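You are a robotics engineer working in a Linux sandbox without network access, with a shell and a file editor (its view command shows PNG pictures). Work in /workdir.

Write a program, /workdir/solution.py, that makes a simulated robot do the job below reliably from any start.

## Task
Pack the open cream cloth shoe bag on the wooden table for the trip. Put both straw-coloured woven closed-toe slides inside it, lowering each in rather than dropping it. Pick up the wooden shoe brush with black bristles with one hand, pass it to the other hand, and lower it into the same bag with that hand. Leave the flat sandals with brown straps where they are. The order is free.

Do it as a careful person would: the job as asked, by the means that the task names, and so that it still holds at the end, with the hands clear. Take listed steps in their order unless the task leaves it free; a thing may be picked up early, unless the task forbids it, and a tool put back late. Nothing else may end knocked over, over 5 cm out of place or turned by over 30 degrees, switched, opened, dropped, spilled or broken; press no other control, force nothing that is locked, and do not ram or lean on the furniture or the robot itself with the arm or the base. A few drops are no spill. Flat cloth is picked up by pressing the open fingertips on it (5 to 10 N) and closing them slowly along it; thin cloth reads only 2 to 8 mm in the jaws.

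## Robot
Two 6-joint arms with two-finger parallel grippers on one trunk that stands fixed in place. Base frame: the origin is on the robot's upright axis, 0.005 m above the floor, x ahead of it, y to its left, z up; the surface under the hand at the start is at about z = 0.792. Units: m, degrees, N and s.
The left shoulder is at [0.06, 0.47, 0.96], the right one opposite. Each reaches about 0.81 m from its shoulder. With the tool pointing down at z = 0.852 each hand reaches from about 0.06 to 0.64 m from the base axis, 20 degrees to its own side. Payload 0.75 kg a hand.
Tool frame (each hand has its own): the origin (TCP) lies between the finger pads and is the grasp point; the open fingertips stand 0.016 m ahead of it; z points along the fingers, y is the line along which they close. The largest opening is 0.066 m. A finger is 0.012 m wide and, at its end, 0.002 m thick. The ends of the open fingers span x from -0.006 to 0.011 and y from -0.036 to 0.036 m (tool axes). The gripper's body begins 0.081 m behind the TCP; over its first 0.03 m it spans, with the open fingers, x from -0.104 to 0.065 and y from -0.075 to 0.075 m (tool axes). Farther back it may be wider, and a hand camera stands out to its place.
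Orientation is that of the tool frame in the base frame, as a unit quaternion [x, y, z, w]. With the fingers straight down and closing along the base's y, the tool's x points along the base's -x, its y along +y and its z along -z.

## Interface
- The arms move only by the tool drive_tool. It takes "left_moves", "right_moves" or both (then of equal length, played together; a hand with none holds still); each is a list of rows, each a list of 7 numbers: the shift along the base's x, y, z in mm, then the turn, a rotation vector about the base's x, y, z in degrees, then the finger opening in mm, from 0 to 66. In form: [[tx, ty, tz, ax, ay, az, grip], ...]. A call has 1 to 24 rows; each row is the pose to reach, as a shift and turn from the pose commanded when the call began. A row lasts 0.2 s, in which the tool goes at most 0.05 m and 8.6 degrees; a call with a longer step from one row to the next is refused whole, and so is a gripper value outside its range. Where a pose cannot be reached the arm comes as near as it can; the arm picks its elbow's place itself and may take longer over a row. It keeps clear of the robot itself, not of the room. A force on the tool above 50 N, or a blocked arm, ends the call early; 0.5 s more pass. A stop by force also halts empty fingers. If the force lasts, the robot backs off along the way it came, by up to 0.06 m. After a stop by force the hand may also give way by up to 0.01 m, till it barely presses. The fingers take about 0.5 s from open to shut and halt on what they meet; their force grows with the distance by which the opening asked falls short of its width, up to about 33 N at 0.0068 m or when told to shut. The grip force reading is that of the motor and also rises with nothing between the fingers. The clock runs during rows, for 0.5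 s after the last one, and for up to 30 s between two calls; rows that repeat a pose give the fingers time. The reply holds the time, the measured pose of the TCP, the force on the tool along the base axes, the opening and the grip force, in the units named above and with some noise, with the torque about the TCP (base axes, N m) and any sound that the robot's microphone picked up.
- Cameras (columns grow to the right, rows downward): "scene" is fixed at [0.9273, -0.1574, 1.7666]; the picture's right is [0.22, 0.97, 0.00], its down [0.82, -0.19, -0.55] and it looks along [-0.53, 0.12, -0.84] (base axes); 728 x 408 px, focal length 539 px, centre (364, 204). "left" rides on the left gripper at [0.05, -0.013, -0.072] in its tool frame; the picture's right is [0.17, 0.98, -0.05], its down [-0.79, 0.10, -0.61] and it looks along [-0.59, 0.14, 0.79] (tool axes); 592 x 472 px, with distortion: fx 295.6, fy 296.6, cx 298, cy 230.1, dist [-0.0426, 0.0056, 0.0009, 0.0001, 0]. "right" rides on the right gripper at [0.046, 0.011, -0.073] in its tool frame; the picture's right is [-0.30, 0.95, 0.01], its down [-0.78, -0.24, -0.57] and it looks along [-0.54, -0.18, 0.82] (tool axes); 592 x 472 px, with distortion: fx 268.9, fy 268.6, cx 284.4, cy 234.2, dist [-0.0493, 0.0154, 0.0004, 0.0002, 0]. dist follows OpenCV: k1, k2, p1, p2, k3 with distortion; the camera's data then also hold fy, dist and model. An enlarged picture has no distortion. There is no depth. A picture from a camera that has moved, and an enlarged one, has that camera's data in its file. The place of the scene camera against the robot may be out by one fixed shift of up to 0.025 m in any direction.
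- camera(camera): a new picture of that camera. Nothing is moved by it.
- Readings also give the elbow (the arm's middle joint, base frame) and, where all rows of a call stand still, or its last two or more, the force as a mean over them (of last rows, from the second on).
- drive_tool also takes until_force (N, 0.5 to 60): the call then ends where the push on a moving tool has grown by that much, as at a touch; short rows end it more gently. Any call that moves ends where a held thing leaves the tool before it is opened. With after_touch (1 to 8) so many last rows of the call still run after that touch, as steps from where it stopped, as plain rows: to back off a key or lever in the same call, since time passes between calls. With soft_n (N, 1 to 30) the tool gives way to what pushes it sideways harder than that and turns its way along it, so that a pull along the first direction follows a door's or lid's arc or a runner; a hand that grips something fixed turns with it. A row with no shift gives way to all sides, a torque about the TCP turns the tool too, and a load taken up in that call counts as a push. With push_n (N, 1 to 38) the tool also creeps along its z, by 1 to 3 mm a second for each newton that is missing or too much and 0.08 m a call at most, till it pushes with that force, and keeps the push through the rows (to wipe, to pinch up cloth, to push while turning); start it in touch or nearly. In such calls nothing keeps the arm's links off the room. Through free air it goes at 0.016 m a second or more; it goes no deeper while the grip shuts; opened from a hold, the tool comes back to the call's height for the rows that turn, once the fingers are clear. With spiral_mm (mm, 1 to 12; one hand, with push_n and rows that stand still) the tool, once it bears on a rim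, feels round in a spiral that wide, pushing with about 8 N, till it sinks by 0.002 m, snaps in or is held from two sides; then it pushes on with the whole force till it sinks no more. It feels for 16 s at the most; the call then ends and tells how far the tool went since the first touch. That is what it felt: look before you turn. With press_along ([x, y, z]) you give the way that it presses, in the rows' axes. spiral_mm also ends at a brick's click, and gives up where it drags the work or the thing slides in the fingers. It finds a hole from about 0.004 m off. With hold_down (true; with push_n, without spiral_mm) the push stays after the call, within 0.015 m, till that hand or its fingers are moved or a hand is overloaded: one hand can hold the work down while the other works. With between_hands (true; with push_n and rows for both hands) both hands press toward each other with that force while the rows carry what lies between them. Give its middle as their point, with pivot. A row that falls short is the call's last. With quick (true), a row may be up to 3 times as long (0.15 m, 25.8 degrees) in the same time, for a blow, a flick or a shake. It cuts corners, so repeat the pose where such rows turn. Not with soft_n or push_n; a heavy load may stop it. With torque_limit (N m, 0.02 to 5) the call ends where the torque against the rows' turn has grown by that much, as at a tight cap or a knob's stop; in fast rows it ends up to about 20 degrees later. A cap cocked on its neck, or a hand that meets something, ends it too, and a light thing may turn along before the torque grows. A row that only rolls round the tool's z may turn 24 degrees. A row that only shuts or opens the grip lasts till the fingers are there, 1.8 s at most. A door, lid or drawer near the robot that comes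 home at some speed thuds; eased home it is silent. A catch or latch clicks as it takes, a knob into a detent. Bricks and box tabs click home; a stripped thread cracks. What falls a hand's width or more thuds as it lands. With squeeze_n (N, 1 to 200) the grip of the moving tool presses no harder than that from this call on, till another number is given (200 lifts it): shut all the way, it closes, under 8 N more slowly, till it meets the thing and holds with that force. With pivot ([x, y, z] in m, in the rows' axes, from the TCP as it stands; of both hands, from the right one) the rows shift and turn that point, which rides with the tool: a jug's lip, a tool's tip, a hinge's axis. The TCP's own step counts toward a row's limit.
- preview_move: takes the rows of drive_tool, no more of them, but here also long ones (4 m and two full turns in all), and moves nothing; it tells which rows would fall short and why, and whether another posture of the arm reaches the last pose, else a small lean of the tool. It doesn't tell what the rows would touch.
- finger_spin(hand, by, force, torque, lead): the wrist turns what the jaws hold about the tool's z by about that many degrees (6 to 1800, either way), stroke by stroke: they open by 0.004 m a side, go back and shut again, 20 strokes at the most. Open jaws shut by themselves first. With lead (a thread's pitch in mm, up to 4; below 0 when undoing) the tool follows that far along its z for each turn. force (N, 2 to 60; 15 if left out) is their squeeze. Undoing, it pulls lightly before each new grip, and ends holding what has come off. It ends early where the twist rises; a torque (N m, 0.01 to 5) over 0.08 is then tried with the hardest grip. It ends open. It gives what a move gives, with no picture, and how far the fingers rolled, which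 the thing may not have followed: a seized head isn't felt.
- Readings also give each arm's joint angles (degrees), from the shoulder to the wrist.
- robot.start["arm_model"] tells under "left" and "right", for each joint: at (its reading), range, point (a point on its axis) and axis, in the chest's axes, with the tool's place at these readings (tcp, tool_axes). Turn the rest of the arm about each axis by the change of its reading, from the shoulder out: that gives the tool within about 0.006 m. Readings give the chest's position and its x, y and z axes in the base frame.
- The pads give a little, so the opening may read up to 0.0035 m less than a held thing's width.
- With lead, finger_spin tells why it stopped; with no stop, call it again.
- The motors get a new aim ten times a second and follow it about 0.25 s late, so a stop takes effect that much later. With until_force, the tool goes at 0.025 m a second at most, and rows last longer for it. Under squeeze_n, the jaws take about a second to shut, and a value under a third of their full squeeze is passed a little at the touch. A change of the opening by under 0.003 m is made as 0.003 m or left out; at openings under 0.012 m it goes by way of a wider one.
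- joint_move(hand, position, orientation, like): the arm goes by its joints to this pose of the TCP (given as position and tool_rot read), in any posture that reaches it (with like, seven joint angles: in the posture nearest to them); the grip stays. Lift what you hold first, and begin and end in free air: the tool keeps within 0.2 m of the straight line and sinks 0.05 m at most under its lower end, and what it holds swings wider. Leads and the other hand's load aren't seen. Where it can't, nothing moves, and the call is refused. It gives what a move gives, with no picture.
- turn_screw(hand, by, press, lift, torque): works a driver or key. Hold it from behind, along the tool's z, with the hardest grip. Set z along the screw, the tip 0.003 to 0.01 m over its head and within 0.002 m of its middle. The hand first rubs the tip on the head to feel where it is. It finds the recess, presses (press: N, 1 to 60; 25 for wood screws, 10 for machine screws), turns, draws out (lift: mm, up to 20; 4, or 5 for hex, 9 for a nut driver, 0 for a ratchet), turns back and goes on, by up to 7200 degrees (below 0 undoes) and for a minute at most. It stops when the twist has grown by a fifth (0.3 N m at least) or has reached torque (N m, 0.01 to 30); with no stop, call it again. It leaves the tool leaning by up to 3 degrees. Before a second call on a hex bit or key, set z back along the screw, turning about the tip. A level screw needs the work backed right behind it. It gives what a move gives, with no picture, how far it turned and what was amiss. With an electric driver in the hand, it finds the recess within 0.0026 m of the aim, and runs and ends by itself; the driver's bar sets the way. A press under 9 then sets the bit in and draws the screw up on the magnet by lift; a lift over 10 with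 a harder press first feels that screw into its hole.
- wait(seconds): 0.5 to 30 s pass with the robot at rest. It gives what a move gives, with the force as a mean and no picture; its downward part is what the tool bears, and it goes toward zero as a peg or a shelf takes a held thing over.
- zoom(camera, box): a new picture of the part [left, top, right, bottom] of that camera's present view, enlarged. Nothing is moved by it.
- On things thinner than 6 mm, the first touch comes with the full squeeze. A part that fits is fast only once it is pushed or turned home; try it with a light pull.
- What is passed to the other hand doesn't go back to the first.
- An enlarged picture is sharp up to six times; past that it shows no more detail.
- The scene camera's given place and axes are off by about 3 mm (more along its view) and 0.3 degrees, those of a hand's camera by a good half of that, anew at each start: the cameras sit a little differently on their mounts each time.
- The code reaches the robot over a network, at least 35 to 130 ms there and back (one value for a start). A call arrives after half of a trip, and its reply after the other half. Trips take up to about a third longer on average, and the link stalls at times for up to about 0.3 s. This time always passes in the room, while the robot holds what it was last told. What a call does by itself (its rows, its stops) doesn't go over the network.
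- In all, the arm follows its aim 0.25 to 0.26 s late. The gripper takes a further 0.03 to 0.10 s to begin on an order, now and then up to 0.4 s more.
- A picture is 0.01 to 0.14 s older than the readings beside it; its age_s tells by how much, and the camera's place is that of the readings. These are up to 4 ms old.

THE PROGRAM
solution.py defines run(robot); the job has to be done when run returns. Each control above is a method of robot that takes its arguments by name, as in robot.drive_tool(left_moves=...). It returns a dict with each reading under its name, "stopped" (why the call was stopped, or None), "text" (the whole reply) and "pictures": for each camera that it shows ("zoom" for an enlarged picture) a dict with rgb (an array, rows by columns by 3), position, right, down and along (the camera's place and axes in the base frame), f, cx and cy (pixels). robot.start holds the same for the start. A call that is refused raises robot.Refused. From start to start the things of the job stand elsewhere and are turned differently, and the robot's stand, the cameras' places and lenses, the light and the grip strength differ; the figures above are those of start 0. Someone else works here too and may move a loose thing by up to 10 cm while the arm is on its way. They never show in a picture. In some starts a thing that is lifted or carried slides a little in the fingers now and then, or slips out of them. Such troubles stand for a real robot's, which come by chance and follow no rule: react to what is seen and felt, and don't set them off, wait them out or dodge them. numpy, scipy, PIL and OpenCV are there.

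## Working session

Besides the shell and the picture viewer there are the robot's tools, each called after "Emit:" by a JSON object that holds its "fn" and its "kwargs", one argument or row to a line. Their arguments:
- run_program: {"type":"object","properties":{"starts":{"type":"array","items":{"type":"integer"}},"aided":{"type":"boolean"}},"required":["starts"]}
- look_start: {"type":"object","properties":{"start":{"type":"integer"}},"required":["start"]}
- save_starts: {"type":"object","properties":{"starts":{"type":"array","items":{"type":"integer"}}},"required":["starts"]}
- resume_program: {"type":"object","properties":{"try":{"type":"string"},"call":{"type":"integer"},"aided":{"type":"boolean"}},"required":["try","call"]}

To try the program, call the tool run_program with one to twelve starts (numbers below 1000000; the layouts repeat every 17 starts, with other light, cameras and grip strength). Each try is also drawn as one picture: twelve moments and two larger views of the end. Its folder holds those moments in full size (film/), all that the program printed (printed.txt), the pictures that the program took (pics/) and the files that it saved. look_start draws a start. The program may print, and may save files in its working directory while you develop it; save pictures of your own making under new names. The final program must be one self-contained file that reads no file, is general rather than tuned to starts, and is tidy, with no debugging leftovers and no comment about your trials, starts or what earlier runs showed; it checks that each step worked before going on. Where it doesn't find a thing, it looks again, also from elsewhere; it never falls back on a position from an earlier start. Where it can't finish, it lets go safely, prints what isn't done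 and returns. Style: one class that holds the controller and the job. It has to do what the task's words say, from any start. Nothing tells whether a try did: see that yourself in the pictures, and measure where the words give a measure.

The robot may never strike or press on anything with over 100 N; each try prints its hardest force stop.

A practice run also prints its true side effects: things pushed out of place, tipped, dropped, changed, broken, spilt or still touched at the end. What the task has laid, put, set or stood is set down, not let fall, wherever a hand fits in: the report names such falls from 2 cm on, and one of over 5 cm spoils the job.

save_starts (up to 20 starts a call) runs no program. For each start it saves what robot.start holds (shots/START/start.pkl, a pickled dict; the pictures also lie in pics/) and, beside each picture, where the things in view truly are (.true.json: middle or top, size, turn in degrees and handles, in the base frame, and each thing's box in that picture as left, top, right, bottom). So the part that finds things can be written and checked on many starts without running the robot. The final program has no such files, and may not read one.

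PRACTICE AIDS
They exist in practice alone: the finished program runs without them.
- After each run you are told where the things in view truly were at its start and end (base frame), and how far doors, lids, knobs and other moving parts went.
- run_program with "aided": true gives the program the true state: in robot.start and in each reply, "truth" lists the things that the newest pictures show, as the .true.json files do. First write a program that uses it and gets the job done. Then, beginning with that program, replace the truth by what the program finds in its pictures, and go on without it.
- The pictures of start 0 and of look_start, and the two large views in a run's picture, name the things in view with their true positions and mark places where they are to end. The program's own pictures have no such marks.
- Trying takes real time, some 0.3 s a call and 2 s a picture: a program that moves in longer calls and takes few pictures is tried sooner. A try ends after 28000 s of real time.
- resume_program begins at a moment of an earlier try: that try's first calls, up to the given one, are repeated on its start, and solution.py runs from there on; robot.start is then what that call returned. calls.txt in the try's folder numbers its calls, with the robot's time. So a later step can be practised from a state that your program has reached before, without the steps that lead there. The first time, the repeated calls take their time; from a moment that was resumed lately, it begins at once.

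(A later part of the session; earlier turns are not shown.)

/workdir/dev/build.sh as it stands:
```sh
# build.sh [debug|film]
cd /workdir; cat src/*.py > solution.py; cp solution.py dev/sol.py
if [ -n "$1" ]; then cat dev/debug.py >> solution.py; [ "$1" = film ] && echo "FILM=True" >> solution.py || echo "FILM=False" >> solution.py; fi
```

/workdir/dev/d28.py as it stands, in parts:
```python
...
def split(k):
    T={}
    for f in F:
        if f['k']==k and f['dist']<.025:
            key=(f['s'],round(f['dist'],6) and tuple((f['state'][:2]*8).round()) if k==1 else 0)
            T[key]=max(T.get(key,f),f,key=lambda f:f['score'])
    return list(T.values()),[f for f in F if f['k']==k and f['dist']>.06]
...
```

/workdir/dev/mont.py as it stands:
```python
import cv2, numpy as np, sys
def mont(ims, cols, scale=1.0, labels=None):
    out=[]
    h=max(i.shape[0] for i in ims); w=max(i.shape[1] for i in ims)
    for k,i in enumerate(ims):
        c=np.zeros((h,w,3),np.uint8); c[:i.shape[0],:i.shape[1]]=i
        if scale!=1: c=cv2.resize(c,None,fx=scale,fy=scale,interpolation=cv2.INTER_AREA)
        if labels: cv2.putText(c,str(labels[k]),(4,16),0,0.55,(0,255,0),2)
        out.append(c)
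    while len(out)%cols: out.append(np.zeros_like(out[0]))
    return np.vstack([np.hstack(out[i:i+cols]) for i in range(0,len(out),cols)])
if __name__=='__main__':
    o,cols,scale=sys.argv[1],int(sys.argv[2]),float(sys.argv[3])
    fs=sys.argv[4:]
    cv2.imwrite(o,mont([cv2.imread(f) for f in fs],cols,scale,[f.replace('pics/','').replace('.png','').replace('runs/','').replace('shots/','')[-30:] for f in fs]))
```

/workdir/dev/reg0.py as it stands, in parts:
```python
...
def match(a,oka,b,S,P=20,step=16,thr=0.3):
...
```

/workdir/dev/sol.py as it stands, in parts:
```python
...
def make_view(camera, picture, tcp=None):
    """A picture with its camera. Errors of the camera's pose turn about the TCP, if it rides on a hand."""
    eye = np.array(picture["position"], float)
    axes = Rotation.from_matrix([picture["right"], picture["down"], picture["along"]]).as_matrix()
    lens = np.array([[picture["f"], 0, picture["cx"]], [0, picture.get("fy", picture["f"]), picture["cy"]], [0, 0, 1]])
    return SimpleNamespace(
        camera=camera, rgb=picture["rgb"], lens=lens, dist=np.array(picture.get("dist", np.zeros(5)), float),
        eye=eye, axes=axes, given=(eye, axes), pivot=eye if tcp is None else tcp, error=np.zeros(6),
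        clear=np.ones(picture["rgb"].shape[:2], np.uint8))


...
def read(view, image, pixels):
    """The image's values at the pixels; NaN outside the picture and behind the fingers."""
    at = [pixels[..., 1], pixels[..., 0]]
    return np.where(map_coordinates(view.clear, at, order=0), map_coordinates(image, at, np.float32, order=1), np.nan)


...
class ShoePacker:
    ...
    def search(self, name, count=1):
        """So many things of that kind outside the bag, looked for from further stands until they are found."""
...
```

View /tmp/a.jpg

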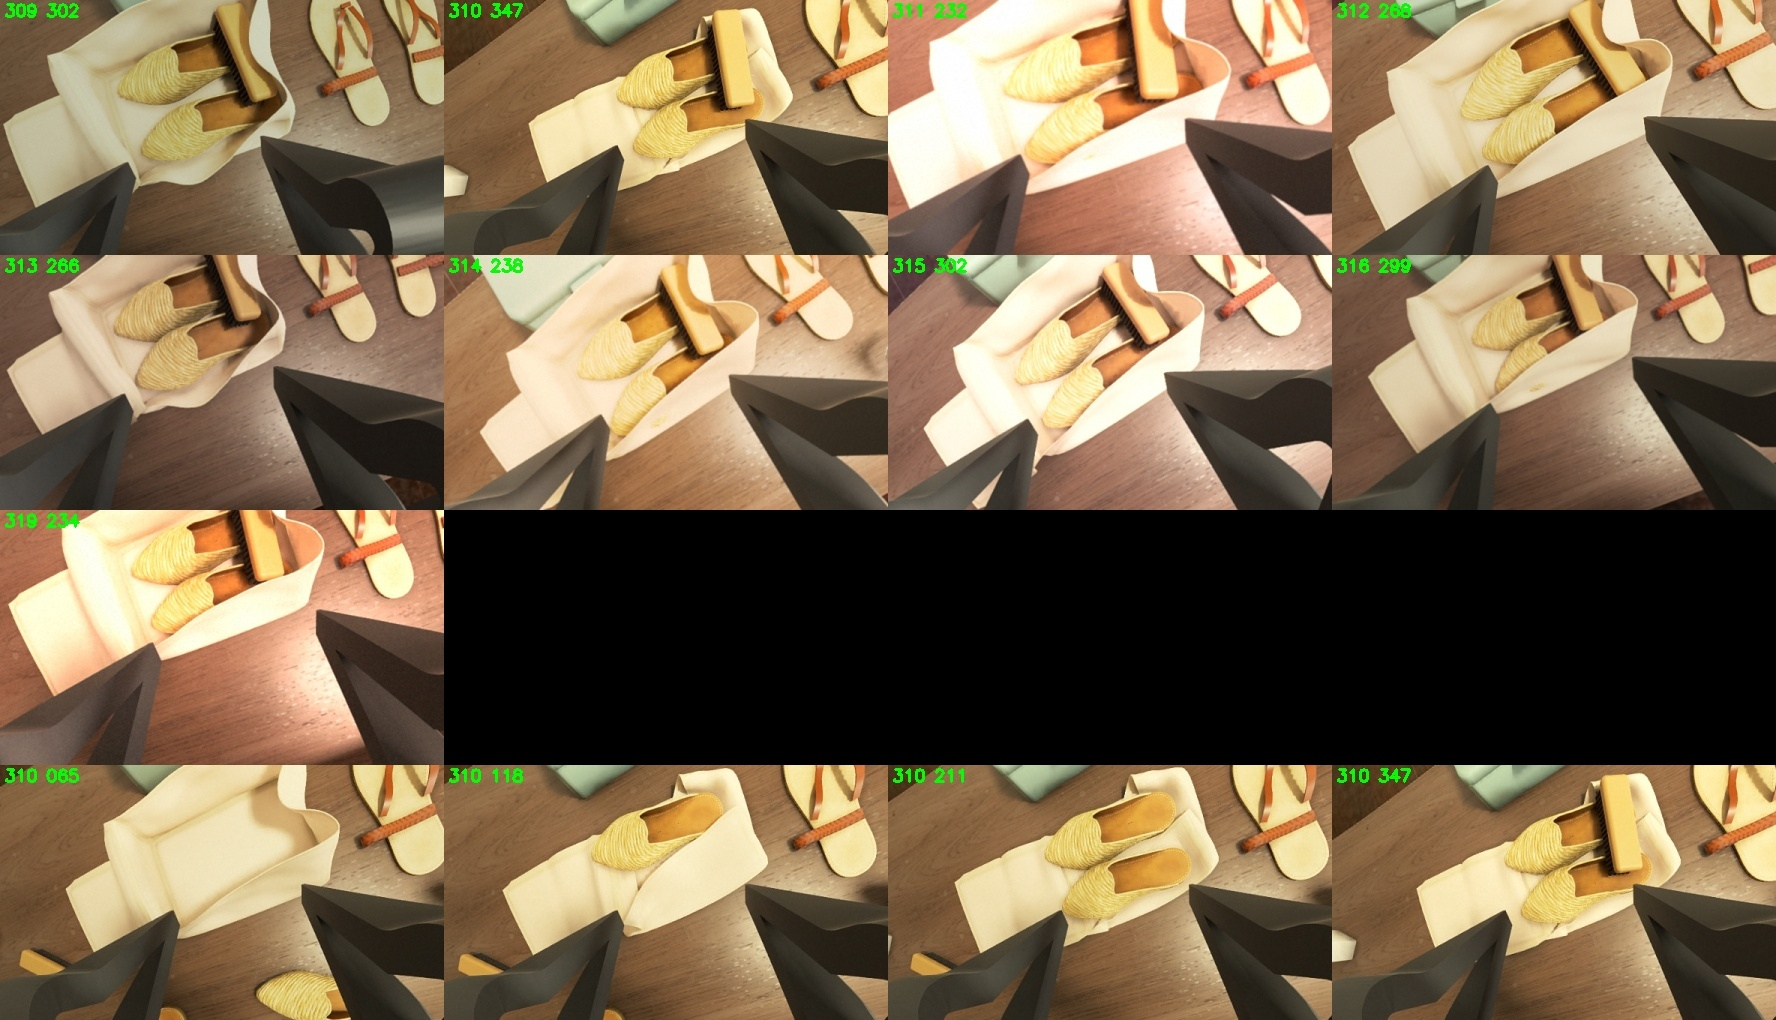

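View /workdir/runs/039_start310/film.png

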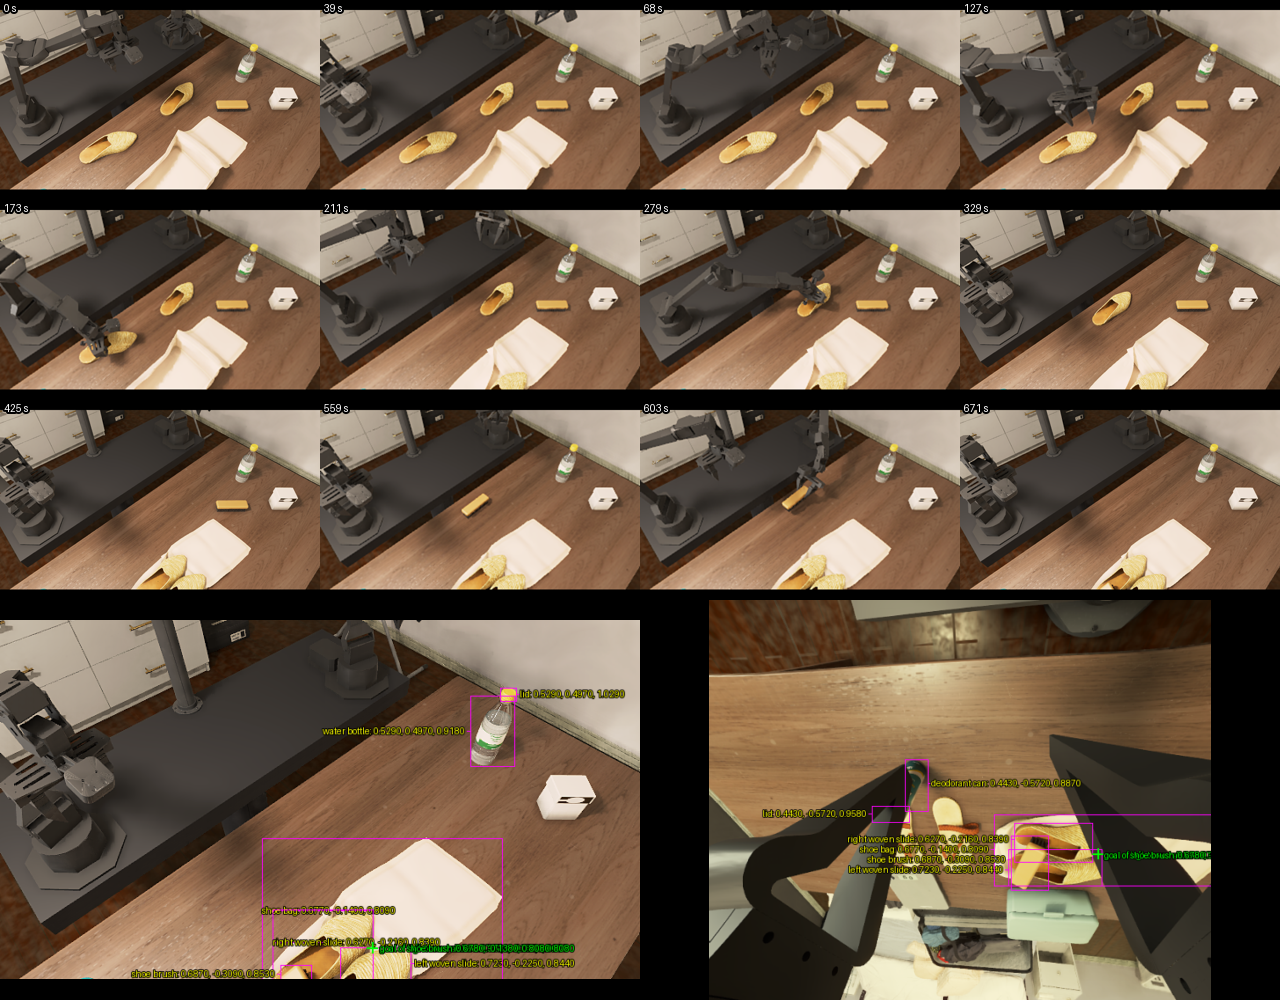

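```bash
cd /workdir && sh dev/build.sh film; sed -n 66,95p runs/039_start310/calls.txt | sed 's/ s drive_tool//; s/ s camera/c/' | tr '\n' ';'
```

```text
66 167.2;67 167.3c;68 168.7;69 168.8c;70 170.2;71 170.2c;72 171.7;73 173.1;74 174.4;75 175.8;76 179.0;77 181.1;78 182.5;79 186.1;80 186.3c;81 186.4c;82 191.0;83 193.8;84 196.0;85 198.2;86 200.1;87 201.5;88 204.1;89 205.7;90 210.8;91 213.4;92 217.0;93 222.4;94 225.2;95 225.2c;
```

Emit:
{"fn": "run_program", "kwargs": {
  "starts": [310,309,313],
  "aided": true
}}

```text
start 310: the program ran to its end; ended at 953 s after 457 calls; force stops 0; side effects: slide l lies mostly off the cloth; picture: runs/040_start310/film.png
truly, at the start (base frame, m): left woven slide middle [0.361, -0.293, 0.836], turned 75.0 degrees; shoe bag middle [0.67, -0.12, 0.841]; right woven slide middle [0.386, 0.129, 0.836], turned 97.0 degrees; shoe brush middle [0.61, 0.278, 0.827], turned -133.0 degrees; lid middle [0.529, 0.497, 1.029], turned 43.0 degrees
truly, at the end (base frame, m): left woven slide middle [0.303, -0.076, 0.836], turned 91.0 degrees; shoe bag middle [0.671, -0.123, 0.841]; right woven slide middle [0.626, -0.212, 0.837], turned 88.0 degrees; shoe brush middle [0.705, -0.312, 0.837], turned -152.0 degrees; lid middle [0.443, -0.572, 0.958], turned -112.0 degrees; lid middle [0.529, 0.497, 1.029], turned 43.0 degrees; deodorant can middle [0.443, -0.572, 0.887], turned -112.0 degrees; water bottle middle [0.529, 0.497, 0.918], turned 43.0 degrees
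truly, parts that move: wash case lid turns from 0 (shut) to 110 (open) degrees: -0 at the start, -0 to -0 on the way, -0 at the end
While packing the first slide: the slide has turned in the fingers
While packing the first slide: the slide has turned in the fingers
While packing the first slide: the slide has turned in the fingers
While packing the first slide: the slide has turned in the fingers
While packing the first slide: the slide has turned in the fingers
Not done: packing the first slide
While packing the second slide: the slide is no longer where it was

start 309: the program ran to its end; ended at 693 s after 330 calls; force stops 0; side effects: none; picture: runs/040_start309/film.png
truly, at the start (base frame, m): left woven slide middle [0.353, -0.303, 0.828], turned -118.0 degrees; shoe bag middle [0.658, -0.066, 0.83]; right woven slide middle [0.415, 0.229, 0.828], turned 101.0 degrees; shoe brush middle [0.693, 0.325, 0.816], turned 43.0 degrees
truly, at the end (base frame, m): left woven slide middle [0.707, -0.167, 0.828], turned 89.0 degrees; shoe bag middle [0.657, -0.064, 0.83]; right woven slide middle [0.609, -0.167, 0.828], turned 88.0 degrees; shoe brush middle [0.672, -0.26, 0.84], turned 0.0 degrees
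truly, parts that move: wash case lid turns from 0 (shut) to 110 (open) degrees: -0 at the start, -0 to -0 on the way, -0 at the end
While packing the second slide: the slide is not in the right hand

start 313: the program ran to its end; ended at 597 s after 288 calls; force stops 0; side effects: none; picture: runs/040_start313/film.png
truly, at the start (base frame, m): left woven slide middle [0.33, -0.062, 0.75], turned 173.0 degrees; shoe bag middle [0.578, -0.029, 0.752]; right woven slide middle [0.229, 0.146, 0.75], turned 94.0 degrees; shoe brush middle [0.454, 0.355, 0.738], turned -63.0 degrees; lid middle [0.619, 0.426, 0.857], turned 109.0 degrees; travel bottle cap middle [0.548, 0.549, 0.817], turned -166.0 degrees; deodorant can middle [0.619, 0.426, 0.793], turned 109.0 degrees; travel bottle middle [0.548, 0.549, 0.769], turned -166.0 degrees
truly, at the end (base frame, m): left woven slide middle [0.622, -0.117, 0.751], turned 90.0 degrees; shoe bag middle [0.577, -0.033, 0.748]; right woven slide middle [0.536, -0.122, 0.755], turned 94.0 degrees; shoe brush middle [0.603, -0.202, 0.764], turned 177.0 degrees; travel bottle cap middle [0.548, 0.549, 0.817], turned -166.0 degrees; lid middle [0.619, 0.426, 0.857], turned 109.0 degrees; left sandal plait middle [0.527, -0.351, 0.732], its own corners [[0.523, -0.407, 0.73], [0.539, -0.406, 0.73], [0.535, -0.351, 0.73], [0.519, -0.352, 0.73]], 77% lying open; travel bottle middle [0.548, 0.549, 0.769], turned -166.0 degrees; right sandal plait middle [0.529, -0.532, 0.732], its own corners [[0.54, -0.476, 0.73], [0.524, -0.475, 0.73], [0.521, -0.53, 0.73], [0.537, -0.531, 0.73]], 75% lying open
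truly, parts that move: wash case lid turns from 0 (shut) to 110 (open) degrees: -0 at the start, -0 to -0 on the way, -0 at the end
While packing the first slide: the slide is no longer where it was
```

```bash
cd /workdir/dev && python3 tr.py 040_start310 0 330 m | grep -A14 "^close_on right" | grep -v "^#[0-9]* l t" | cut -c1-210 | head -90
```

```text
close_on right 
#72 r t 175.2 [0.378 -0.3255 0.8785] F [1.1 2.1 7.9] gap 0.042 q [25 2 0 127 -1 39 -51] 
#73 r t 176.6 [0.3839 -0.3215 0.8543] F [2.4 0.5 6.5] gap 0.042 q [25 6 0 127 -1 34 -50] 
#74 r t 178.0 [0.3861 -0.3179 0.8449] F [-10.0 -5.0 3.4] gap 0.042 q [25 8 0 127 0 32 -51] 
#75 r t 179.3 [0.3873 -0.3177 0.8451] F [-7.9 -4.9 3.5] gap 0.0094 q [25 8 0 126 0 32 -52] 
#76 r t 182.5 [0.3897 -0.3167 1.006] F [2.4 0.3 -13.3] gap 0.0088 q [25 -7 0 109 0 64 -52] 
#77 r t 184.7 [0.4269 -0.2055 1.0042] F [-12.8 -11.3 -9.9] gap 0.0088 q [38 10 0 90 -4 67 -38] 
carry right [ 0.421 -0.207  0.975] . 
#78 r t 186.1 [0.46 -0.2261 1.0041] F [-15.9 -8.1 -9.8] gap 0.0088 q [31 13 0 84 0 70 -58] -> slide[0.424 -0.209 0.976 89 -0 0] s0.94 
#80 cam l left w[0.43 -0.203 0.988]84/20 
inspect right . 
follow -> slide[0.427 -0.212 0.965 84 20 2] s0.68 
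clear_hands 
--
close_on right 
#111 r t 250.7 [0.3235 -0.0506 0.8772] F [1.2 1.4 6.3] gap 0.042 q [61 25 0 92 -10 50 -20] 
#112 r t 252.1 [0.3328 -0.0428 0.8558] F [-8.1 -12.5 2.3] gap 0.042 q [60 29 0 90 -10 47 -20] 
#113 r t 253.4 [0.3265 -0.0423 0.841] F [1.6 2.8 5.6] gap 0.042 q [61 30 0 91 -10 46 -20] 
#114 r t 254.8 [0.3271 -0.0426 0.8411] F [1.9 2.5 6.9] gap 0.0092 q [61 30 0 91 -10 46 -20] 
#115 r t 258.0 [0.3273 -0.0393 1.001] F [1.8 1.4 -12.6] gap 0.0092 q [61 21 0 74 -8 73 -24] 
#116 r t 261.2 [0.4246 -0.2067 1.0107] F [13.7 11.1 -3.6] gap 0.0092 q [36 10 0 88 0 70 -51] 
carry right [ 0.421 -0.207  0.975] . 
#117 r t 262.5 [0.4537 -0.2265 1.0042] F [-14.0 -8.4 -8.1] gap 0.0092 q [32 12 0 86 1 69 -58] -> slide[0.421 -0.207 0.978 89 -0 0] s0.84 
#119 cam l left w[0.425 -0.202 0.974]79/52 
inspect right . 
follow -> slide[0.416 -0.225 0.959 77 49 5] s0.70 
clear_hands 
--
close_on right 
#150 r t 329.5 [0.3306 -0.0831 0.878] F [2.6 1.3 7.1] gap 0.0419 q [58 21 0 98 -9 47 -24] 
#151 r t 330.9 [0.3397 -0.0761 0.8553] F [-6.0 -9.0 4.1] gap 0.0419 q [57 25 0 97 -9 44 -25] 
#152 r t 332.2 [0.3331 -0.075 0.8422] F [0.9 3.2 6.6] gap 0.0419 q [58 26 0 98 -8 43 -26] 
#153 r t 333.6 [0.334 -0.0752 0.8426] F [1.9 1.4 7.4] gap 0.0094 q [58 26 0 98 -9 43 -25] 
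#154 r t 336.8 [0.3331 -0.0725 1.0019] F [-0.7 0.6 -12.9] gap 0.0091 q [58 16 0 81 -6 70 -30] 
#155 r t 339.6 [0.4243 -0.2077 1.0085] F [1.2 0.1 -12.6] gap 0.0091 q [36 10 0 88 1 70 -53] 
carry right [ 0.421 -0.207  0.975] . 
#156 r t 340.9 [0.4552 -0.2243 1.0058] F [-13.8 -8.0 -6.1] gap 0.0091 q [32 12 0 86 1 69 -58] -> slide[0.422 -0.205 0.979 89 -1 -0] s0.86 
#158 cam l left w[0.43 -0.199 0.971]72/54 
inspect right . 
follow -> slide[0.419 -0.222 0.958 71 51 2] s0.72 
clear_hands 
--
close_on right 
#189 r t 409.9 [0.3329 -0.1031 0.8776] F [1.4 3.9 5.8] gap 0.0416 q [56 19 0 102 -8 46 -26] 
#190 r t 411.3 [0.3392 -0.0997 0.8546] F [-0.8 0.6 5.1] gap 0.0416 q [55 22 0 102 -8 42 -26] 
#191 r t 412.7 [0.3371 -0.0928 0.8445] F [-6.9 -11.6 3.7] gap 0.0416 q [56 24 0 101 -8 42 -27] 
#192 r t 414.1 [0.3384 -0.0914 0.8452] F [-3.2 -7.1 4.0] gap 0.009 q [56 24 0 101 -8 41 -27] 
#193 r t 417.2 [0.3378 -0.0897 0.9987] F [0.5 1.7 -14.1] gap 0.0086 q [56 14 0 85 -6 68 -31] 
#194 r t 419.8 [0.4278 -0.2058 1.012] F [-2.6 0.0 -10.3] gap 0.0087 q [35 10 0 87 1 70 -53] 
carry right [ 0.421 -0.207  0.975] . 
#195 r t 421.2 [0.4562 -0.2224 1.0037] F [-15.3 -7.9 -7.9] gap 0.0087 q [32 13 0 85 1 70 -58] -> slide[0.421 -0.207 0.975 89 -0 0] s0.84 
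#197 cam l left w[0.426 -0.201 0.989]86/19 
inspect right . 
follow -> slide[0.419 -0.21 0.967 86 18 7] s0.81 
clear_hands 
--
close_on right 
#228 r t 486.9 [0.3348 -0.0876 0.8767] F [0.6 2.6 6.1] gap 0.0415 q [57 21 0 98 -8 47 -26] 
#229 r t 488.3 [0.3425 -0.0825 0.8569] F [-7.0 -7.5 3.3] gap 0.0415 q [56 24 0 98 -9 44 -26] 
#230 r t 489.7 [0.3345 -0.0802 0.8406] F [0.9 0.5 5.7] gap 0.0415 q [57 26 0 99 -9 43 -26] 
#231 r t 491.2 [0.3356 -0.0807 0.8403] F [-2.4 -4.1 4.7] gap 0.0092 q [57 26 0 99 -9 43 -26] 
#232 r t 494.5 [0.336 -0.0763 1.0023] F [0.5 2.1 -13.6] gap 0.0092 q [58 16 0 82 -6 70 -30] 
#233 r t 497.3 [0.4248 -0.2077 1.0084] F [-0.1 1.2 -13.5] gap 0.0092 q [36 10 0 88 0 70 -53] 
carry right [ 0.421 -0.207  0.975] . 
#234 r t 498.7 [0.4532 -0.2259 1.0043] F [-13.0 -7.3 -6.5] gap 0.0092 q [32 12 0 86 0 69 -58] -> slide[0.422 -0.207 0.979 89 -1 -0] s0.87 
#236 cam l left w[0.425 -0.201 0.976]79/49 
inspect right . 
follow -> slide[0.414 -0.223 0.958 76 45 6] s0.69 
clear_hands 
--
close_on right 
#321 r t 678.9 [0.4201 -0.014 0.8705] F [1.8 2.0 5.9] gap 0.042 q [53 42 0 63 -5 62 -39] 
#322 r t 680.2 [0.4294 -0.0077 0.8514] F [-13.4 -17.0 2.6] gap 0.042 q [53 45 0 61 -4 60 -39] 
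#323 r t 681.6 [0.4241 -0.0038 0.8387] F [2.6 2.6 5.4] gap 0.042 q [53 46 0 61 -5 59 -38] 
#324 r t 683.0 [0.4258 -0.0045 0.8386] F [-5.2 -8.7 4.6] gap 0.0072 q [53 46 0 61 -5 58 -38] 
#325 r t 686.2 [0.4287 -0.0031 0.9897] F [-6.7 -9.5 -12.2] gap 0.0068 q [53 41 0 42 -4 81 -40] 
#326 r t 689.4 [0.4182 -0.2053 1.016] F [15.7 13.1 0.3] gap 0.0068 q [36 7 0 91 2 67 -58] 
carry right [ 0.421 -0.207  0.975] . 
#327 r t 690.7 [0.4551 -0.2209 1.0042] F [-14.1 -9.0 -9.8] gap 0.0068 q [32 12 0 86 1 68 -58] -> slide[0.423 -0.204 0.977 89 -1 -1] s1.00 
#329 cam l left w[0.303 -0.076 0.836]91/0 right [0.419 -0.208 1.006]90/7 
inspect right . 
follow -> slide[0.413 -0.209 0.982 90 1 6] s0.72 
lower_slide 1 
```

```bash
cd /workdir/dev && ls ../runs/039_start310/pics/*.png | sed 's/.*\///' | tr '\n' ' ' | cut -c1-800; ls ../runs | tail -4
```

```text
000_left.png 000_right.png 000_scene.png 005_left.png 007_left.png 010_left.png 014_left.png 017_left.png 021_left.png 024_left.png 027_right.png 030_right.png 032_right.png 036_right.png 039_right.png 043_right.png 046_right.png 048_scene.png 051_left.png 053_left.png 057_right.png 059_right.png 061_scene.png 065_right.png 070_left.png 073_left.png 076_right.png 079_right.png 081_scene.png 085_right.png 087_right.png 089_right.png 100_left.png 101_scene.png 118_right.png 121_scene.png 123_left.png 125_left.png 128_right.png 131_right.png 133_scene.png 137_right.png 139_right.png 141_right.png 168_left.png 170_left.png 173_right.png 175_right.png 178_scene.png 181_right.png 183_right.png 185_right.png 195_left.png 196_scene.png 211_right.png 215_scene.png 217_left.png 219_left.png 222_righ
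039_start319
040_start309
040_start310
040_start313
```

```bash
cd /workdir/dev && cat > gs.py <<'E'
import re,glob,sys,numpy as np
O=[]
for f in sorted(sum((glob.glob(f'/workdir/runs/{p}/trace.txt') for p in sys.argv[1:]),[])):
    L=open(f).read().split('\n'); on=0
    for i,l in enumerate(L):
        if l.startswith('close_on right slide'): on=1; G=[]
        if not on: continue
        m=re.match(r'\s+#\d+ r t.*gap (\S+)',l)
        if m and float(m[1])<.03: G.append(float(m[1]))
        if ' camera ' in l:
            t=[t for t in eval(l[l.index('} [')+2:]) if t[0][0] in 'lr']
            if t: T=max(t,key=lambda t:t[1][2])
        if l.startswith('follow') and L[i+1].startswith('  -> slide'):
            s=eval(re.search(r'\[.*\]',L[i+1])[0]); O.append((T[0][0],f.split('/')[3].replace('_start',':'),G[0]*1000,G[-1]*1000,s[4],s[5])); on=0
        if l.startswith(('clear','lay_on')): on=0
for k in 'lr': print(k,'; '.join(f'{o[1][1:]} {o[2]:.1f}>{o[3]:.1f} p{o[4]:.0f} r{o[5]:.0f}' for o in sorted(O,key=lambda o:o[4]) if o[0]==k))
E
python3 gs.py '02[4-9]_*' '03*' '040*'; python3 - <<'E'
import glob,cv2
from mont import mont
d='/workdir/runs/039_start310/pics/'
fs=['089_right','100_left','101_scene']
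cv2.imwrite('/tmp/a.jpg',mont([cv2.resize(cv2.imread(d+f+'.png'),(640,430)) for f in fs],3,1,fs))
E
```

```text
l 34:142 8.4>8.4 p-1 r1; 33:144 9.0>9.0 p-1 r3; 33:145 7.7>7.4 p-1 r4; 35:152 8.4>8.4 p-0 r2; 34:152 8.4>8.4 p-0 r1; 28:131 7.8>7.8 p-0 r4; 37:305 8.2>8.2 p-0 r-0; 33:140 8.6>8.6 p-0 r1; 35:153 9.0>8.7 p-0 r3; 32:203 8.4>8.4 p-0 r-1; 28:133 9.2>8.9 p0 r7; 37:301 8.6>8.4 p0 r3; 32:209 7.9>7.9 p0 r1; 34:153 9.0>9.0 p0 r5; 32:213 8.3>8.3 p0 r5; 31:209 8.1>8.1 p0 r1; 31:215 9.0>9.0 p1 r1; 26:108 8.5>8.5 p1 r3; 34:148 8.4>8.4 p1 r-2; 28:134 8.4>8.4 p1 r4; 28:135 8.3>8.3 p1 r-5; 26:114 7.9>7.9 p1 r2; 35:142 8.4>8.4 p1 r0; 35:157 8.4>8.4 p1 r5; 32:215 9.0>9.0 p1 r1; 34:149 6.7>6.5 p1 r7; 26:120 7.4>7.2 p1 r4; 34:151 8.1>8.1 p1 r1; 33:147 8.5>8.5 p1 r6; 26:3 8.0>8.0 p2 r6; 35:215 9.0>9.0 p2 r-3; 35:154 7.0>7.0 p2 r6; 35:155 8.0>7.8 p2 r8; 26:122 8.4>8.3 p2 r1; 26:115 7.0>7.0 p3 r3; 28:130 8.6>8.5 p3 r5; 26:11 8.6>7.8 p3 r9; 34:150 8.7>8.5 p3 r7; 34:143 8.5>8.5 p3 r6; 35:156 8.4>8.4 p3 r2; 28:115 7.0>7.0 p4 r2; 40:309 8.4>8.2 p4 r7; 40:313 7.5>7.5 p4 r3; 32:200 6.9>6.7 p4 r6; 28:13 7.3>7.0 p4 r4; 33:141 8.1>8.1 p4 r5; 31:213 8.1>7.7 p4 r5; 33:146 7.8>7.8 p5 r1; 34:211 8.1>7.8 p5 r7; 31:211 8.1>8.1 p5 r8; 33:211 8.1>8.1 p6 r8; 28:7 8.4>8.4 p6 r-1; 32:211 8.1>7.5 p6 r10; 28:126 8.4>8.4 p7 r6; 33:143 8.5>8.5 p7 r5; 28:109 8.5>8.3 p7 r5; 26:2 8.1>7.8 p9 r5; 37:302 7.0>6.9 p9 r5; 26:106 8.6>8.4 p10 r3; 26:7 8.4>8.3 p11 r-1; 40:310 9.0>8.7 p18 r7; 40:310 9.4>8.8 p20 r2; 34:149 6.5>5.3 p24 r8; 40:310 9.2>9.2 p45 r6; 40:310 9.2>9.2 p49 r5; 40:310 9.4>9.1 p51 r2
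r 33:146 5.7>5.7 p-2 r8; 35:155 5.5>5.5 p-1 r13; 28:133 6.6>6.6 p-1 r10; 34:142 5.4>5.4 p-1 r4; 26:3 5.7>5.3 p-1 r7; 33:142 5.7>5.7 p-1 r7; 26:108 5.9>5.9 p-1 r11; 33:145 5.0>4.8 p-1 r8; 33:140 6.4>6.4 p-0 r8; 40:313 5.0>5.0 p-0 r6; 37:305 5.9>5.9 p-0 r0; 31:213 5.2>5.2 p-0 r7; 34:150 5.6>5.5 p-0 r6; 35:142 5.4>5.4 p-0 r5; 26:114 5.3>5.3 p-0 r5; 26:106 6.1>6.1 p-0 r6; 28:135 5.7>5.7 p-0 r-2; 32:203 5.7>5.7 p-0 r5; 35:152 5.7>5.7 p0 r4; 35:156 6.1>5.7 p0 r3; 34:143 6.0>6.0 p0 r9; 34:211 5.7>5.7 p0 r11; 38:302 4.9>4.9 p1 r12; 31:209 5.6>5.6 p1 r4; 40:309 6.3>6.3 p1 r8; 33:144 6.1>5.8 p1 r10; 33:143 5.9>5.9 p1 r10; 32:209 5.6>5.6 p1 r4; 28:131 5.4>5.4 p1 r9; 37:301 6.3>5.7 p1 r8; 35:157 5.7>5.7 p1 r11; 40:310 7.2>6.8 p1 r6; 35:153 5.9>5.9 p1 r8; 33:147 5.8>5.6 p2 r10; 32:215 6.2>6.2 p2 r4; 33:211 6.0>5.7 p2 r12; 34:153 6.2>6.2 p2 r7; 34:151 5.3>5.0 p2 r3; 28:126 5.4>5.4 p2 r12; 28:130 6.1>6.0 p2 r9; 28:109 5.9>5.9 p3 r11; 31:215 6.6>6.6 p3 r2; 26:122 5.5>5.2 p3 r5; 26:120 4.8>4.8 p3 r7; 35:215 6.2>6.2 p3 r2; 26:2 4.8>4.4 p3 r1; 32:213 5.2>5.0 p3 r8; 34:148 6.6>5.9 p4 r8; 32:211 5.7>5.4 p5 r12; 34:152 5.9>5.7 p5 r7; 33:141 5.3>5.2 p5 r11; 26:11 5.9>5.7 p5 r10; 28:115 5.3>4.9 p6 r10; 28:7 6.1>5.7 p6 r4; 28:134 5.7>4.6 p6 r6; 34:149 4.2>4.2 p6 r13; 28:13 5.5>4.7 p6 r13; 32:200 4.1>3.9 p6 r9; 35:154 4.4>4.2 p8 r8; 37:302 4.6>4.3 p8 r12; 34:143 6.0>5.7 p20 r13; 26:2 5.2>4.4 p30 r8; 32:213 5.0>4.3 p35 r8
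```

View /tmp/a.jpg

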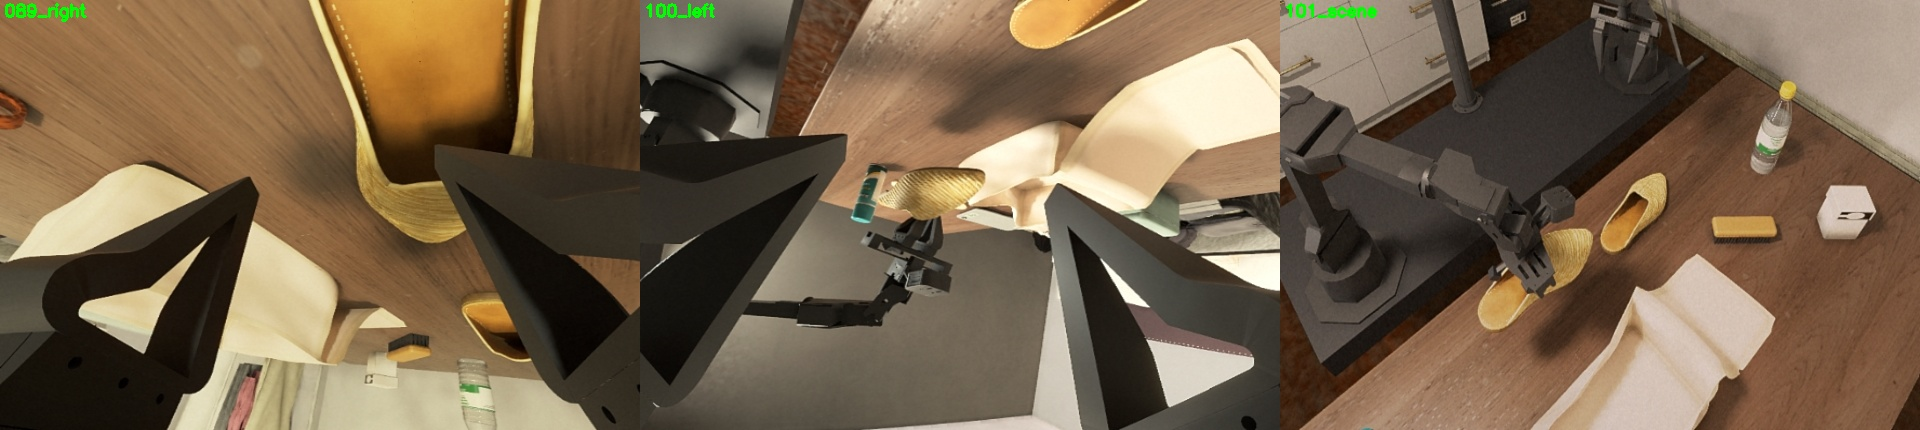

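```bash
cd /workdir && cat > solution.py <<'E'
def run(robot):
    print({k:robot.start[k] for k in ('right_position','right_tool_rot','right_finger_gap','right_grasp_force')})
    for c in ('left','right','scene'):
        o=robot.camera(camera=c)
        print([(t['name'],t['centre'],t.get('yaw'),t.get('tilt')) for t in o.get('truth',[]) if 'left woven' in t['name'] or 'bag' in t['name']])
E
```

```text
(no output)
```

Emit:
{"fn": "resume_program", "kwargs": {
  "try": "039_start310",
  "call": 81,
  "aided": true
}}

```text
start 310: the program ran to its end; ended at 187 s after 3 calls; force stops 0; side effects: slide l is still touched; slide l lies mostly off the cloth; slide r lies mostly off the cloth; shoe brush lies mostly off the cloth; picture: runs/041_start310/film.png
truly, at the start (base frame, m): left woven slide middle [0.361, -0.293, 0.836], turned 75.0 degrees; shoe bag middle [0.67, -0.12, 0.841]; right woven slide middle [0.386, 0.129, 0.836], turned 97.0 degrees; shoe brush middle [0.61, 0.278, 0.827], turned -133.0 degrees; lid middle [0.529, 0.497, 1.029], turned 43.0 degrees
truly, at the end (base frame, m): left woven slide middle [0.428, -0.207, 0.999], turned 89.0 degrees; shoe bag middle [0.67, -0.12, 0.841]; right woven slide middle [0.386, 0.129, 0.836], turned 97.0 degrees; shoe brush middle [0.61, 0.278, 0.827], turned -133.0 degrees; lid middle [0.443, -0.572, 0.958], turned -112.0 degrees; deodorant can middle [0.443, -0.572, 0.887], turned -112.0 degrees; lid middle [0.529, 0.497, 1.029], turned 43.0 degrees
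{'right_position': [0.46, -0.225, 1.0033], 'right_tool_rot': [-0.695, 0.71, -0.021, 0.111], 'right_finger_gap': 0.0092, 'right_grasp_force': 20.3}
[('left woven slide', [0.428, -0.207, 0.999], 89.0, 4), ('shoe bag', [0.67, -0.12, 0.841], None, None)]
[('left woven slide', [0.428, -0.207, 0.999], 89.0, 4), ('shoe bag', [0.67, -0.12, 0.841], None, None)]
[('left woven slide', [0.428, -0.207, 0.999], 89.0, 4), ('shoe bag', [0.67, -0.12, 0.841], None, None)]
```

Emit:
{"fn": "resume_program", "kwargs": {
  "try": "039_start310",
  "call": 82,
  "aided": true
}}

```text
start 310: the program ran to its end; ended at 191 s after 3 calls; force stops 0; side effects: slide l is still touched; slide r lies mostly off the cloth; shoe brush lies mostly off the cloth; picture: runs/042_start310/film.png
truly, at the start (base frame, m): left woven slide middle [0.361, -0.293, 0.836], turned 75.0 degrees; shoe bag middle [0.67, -0.12, 0.841]; right woven slide middle [0.386, 0.129, 0.836], turned 97.0 degrees; shoe brush middle [0.61, 0.278, 0.827], turned -133.0 degrees; lid middle [0.529, 0.497, 1.029], turned 43.0 degrees
truly, at the end (base frame, m): left woven slide middle [0.703, -0.152, 1.012], turned 58.0 degrees; shoe bag middle [0.67, -0.121, 0.84]; right woven slide middle [0.386, 0.129, 0.836], turned 97.0 degrees; shoe brush middle [0.61, 0.278, 0.827], turned -133.0 degrees; wash case lid middle [0.939, -0.219, 0.903], turned to -0.0 degrees (shut 0.0, open 110.0); wash case middle [0.942, -0.219, 0.846], turned -88.0 degrees; left sandal plait middle [0.604, -0.478, 0.819], its own corners [[0.597, -0.54, 0.817], [0.615, -0.539, 0.817], [0.613, -0.478, 0.817], [0.595, -0.479, 0.817]], 77% lying open; left sandal outer strap middle [0.676, -0.495, 0.82], its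 own corners [[0.721, -0.517, 0.828], [0.724, -0.508, 0.828], [0.631, -0.472, 0.815], [0.627, -0.481, 0.815]], 100% lying open; left braided sandal middle [0.65, -0.509, 0.818], turned 2.0 degrees; left sandal inner strap middle [0.675, -0.531, 0.831], its own corners [[0.723, -0.531, 0.828], [0.722, -0.521, 0.828], [0.631, -0.531, 0.815], [0.632, -0.541, 0.815]], 100% lying open; lid middle [0.529, 0.497, 1.029], turned 43.0 degrees
truly, parts that move: wash case lid turns from 0 (shut) to 110 (open) degrees: -0 at the start, -0 to -0 on the way, -0 at the end
{'right_position': [0.7069, -0.1776, 1.0411], 'right_tool_rot': [-0.631, 0.643, -0.086, 0.425], 'right_finger_gap': 0.0088, 'right_grasp_force': 20.3}
[('left woven slide', [0.703, -0.152, 1.012], 58.0, 36), ('shoe bag', [0.67, -0.121, 0.84], None, None)]
[('left woven slide', [0.703, -0.152, 1.012], 58.0, 36), ('shoe bag', [0.67, -0.121, 0.84], None, None)]
[('left woven slide', [0.703, -0.152, 1.012], 58.0, 36), ('shoe bag', [0.67, -0.121, 0.84], None, None)]
```

Emit:
{"fn": "resume_program", "kwargs": {
  "try": "039_start310",
  "call": 84,
  "aided": true
}}

```text
start 310: the program ran to its end; ended at 196 s after 3 calls; force stops 0; side effects: slide l is still touched; slide r lies mostly off the cloth; shoe brush lies mostly off the cloth; picture: runs/043_start310/film.png
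truly, at the start (base frame, m): left woven slide middle [0.361, -0.293, 0.836], turned 75.0 degrees; shoe bag middle [0.67, -0.12, 0.841]; right woven slide middle [0.386, 0.129, 0.836], turned 97.0 degrees; shoe brush middle [0.61, 0.278, 0.827], turned -133.0 degrees; lid middle [0.529, 0.497, 1.029], turned 43.0 degrees
truly, at the end (base frame, m): left woven slide middle [0.698, -0.209, 0.893], turned 67.0 degrees; shoe bag middle [0.664, -0.134, 0.822]; right woven slide middle [0.386, 0.129, 0.836], turned 97.0 degrees; shoe brush middle [0.61, 0.278, 0.827], turned -133.0 degrees; wash case lid middle [0.939, -0.219, 0.903], turned to -0.0 degrees (shut 0.0, open 110.0); wash case middle [0.942, -0.219, 0.846], turned -88.0 degrees; left sandal outer strap middle [0.676, -0.495, 0.82], its own corners [[0.721, -0.517, 0.828], [0.724, -0.508, 0.828], [0.631, -0.472, 0.815], [0.627, -0.481, 0.815]], 100% lying open; left sandal plait middle [0.604, -0.478, 0.819], its own corners [[0.597, -0.54, 0.817], [0.615, -0.539, 0.817], [0.613, -0.478, 0.817], [0.595, -0.479, 0.817]], 77% lying open; left braided sandal middle [0.65, -0.509, 0.818], turned 2.0 degrees; left sandal inner strap middle [0.675, -0.531, 0.831], its own corners [[0.723, -0.531, 0.828], [0.722, -0.521, 0.828], [0.631, -0.531, 0.815], [0.632, -0.541, 0.815]], 100% lying open; right sandal inner strap middle [0.675, -0.627, 0.831], its own corners [[0.721, -0.639, 0.828], [0.723, -0.63, 0.828], [0.632, -0.616, 0.815], [0.63, -0.625, 0.815]], 100% lying open; right braided sandal middle [0.648, -0.648, 0.818], turned -5.0 degrees; lid middle [0.443, -0.572, 0.958], turned -112.0 degrees; deodorant can middle [0.443, -0.572, 0.887], turned -112.0 degrees; right sandal outer strap middle [0.674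, -0.664, 0.82], its own corners [[0.722, -0.652, 0.828], [0.719, -0.643, 0.828], [0.625, -0.675, 0.815], [0.628, -0.685, 0.815]], 100% lying open; lid middle [0.529, 0.497, 1.029], turned 43.0 degrees
truly, parts that move: wash case lid turns from 0 (shut) to 110 (open) degrees: -0 at the start, -0 to -0 on the way, -0 at the end
{'right_position': [0.7108, -0.2359, 0.9169], 'right_tool_rot': [-0.646, 0.681, 0.011, 0.345], 'right_finger_gap': 0.0088, 'right_grasp_force': 20.3}
[('left woven slide', [0.698, -0.209, 0.893], 67.0, 30), ('shoe bag', [0.664, -0.134, 0.822], None, None)]
[('left woven slide', [0.698, -0.209, 0.893], 67.0, 30), ('shoe bag', [0.664, -0.134, 0.822], None, None)]
[('left woven slide', [0.698, -0.209, 0.893], 67.0, 30), ('shoe bag', [0.664, -0.134, 0.822], None, None)]
```

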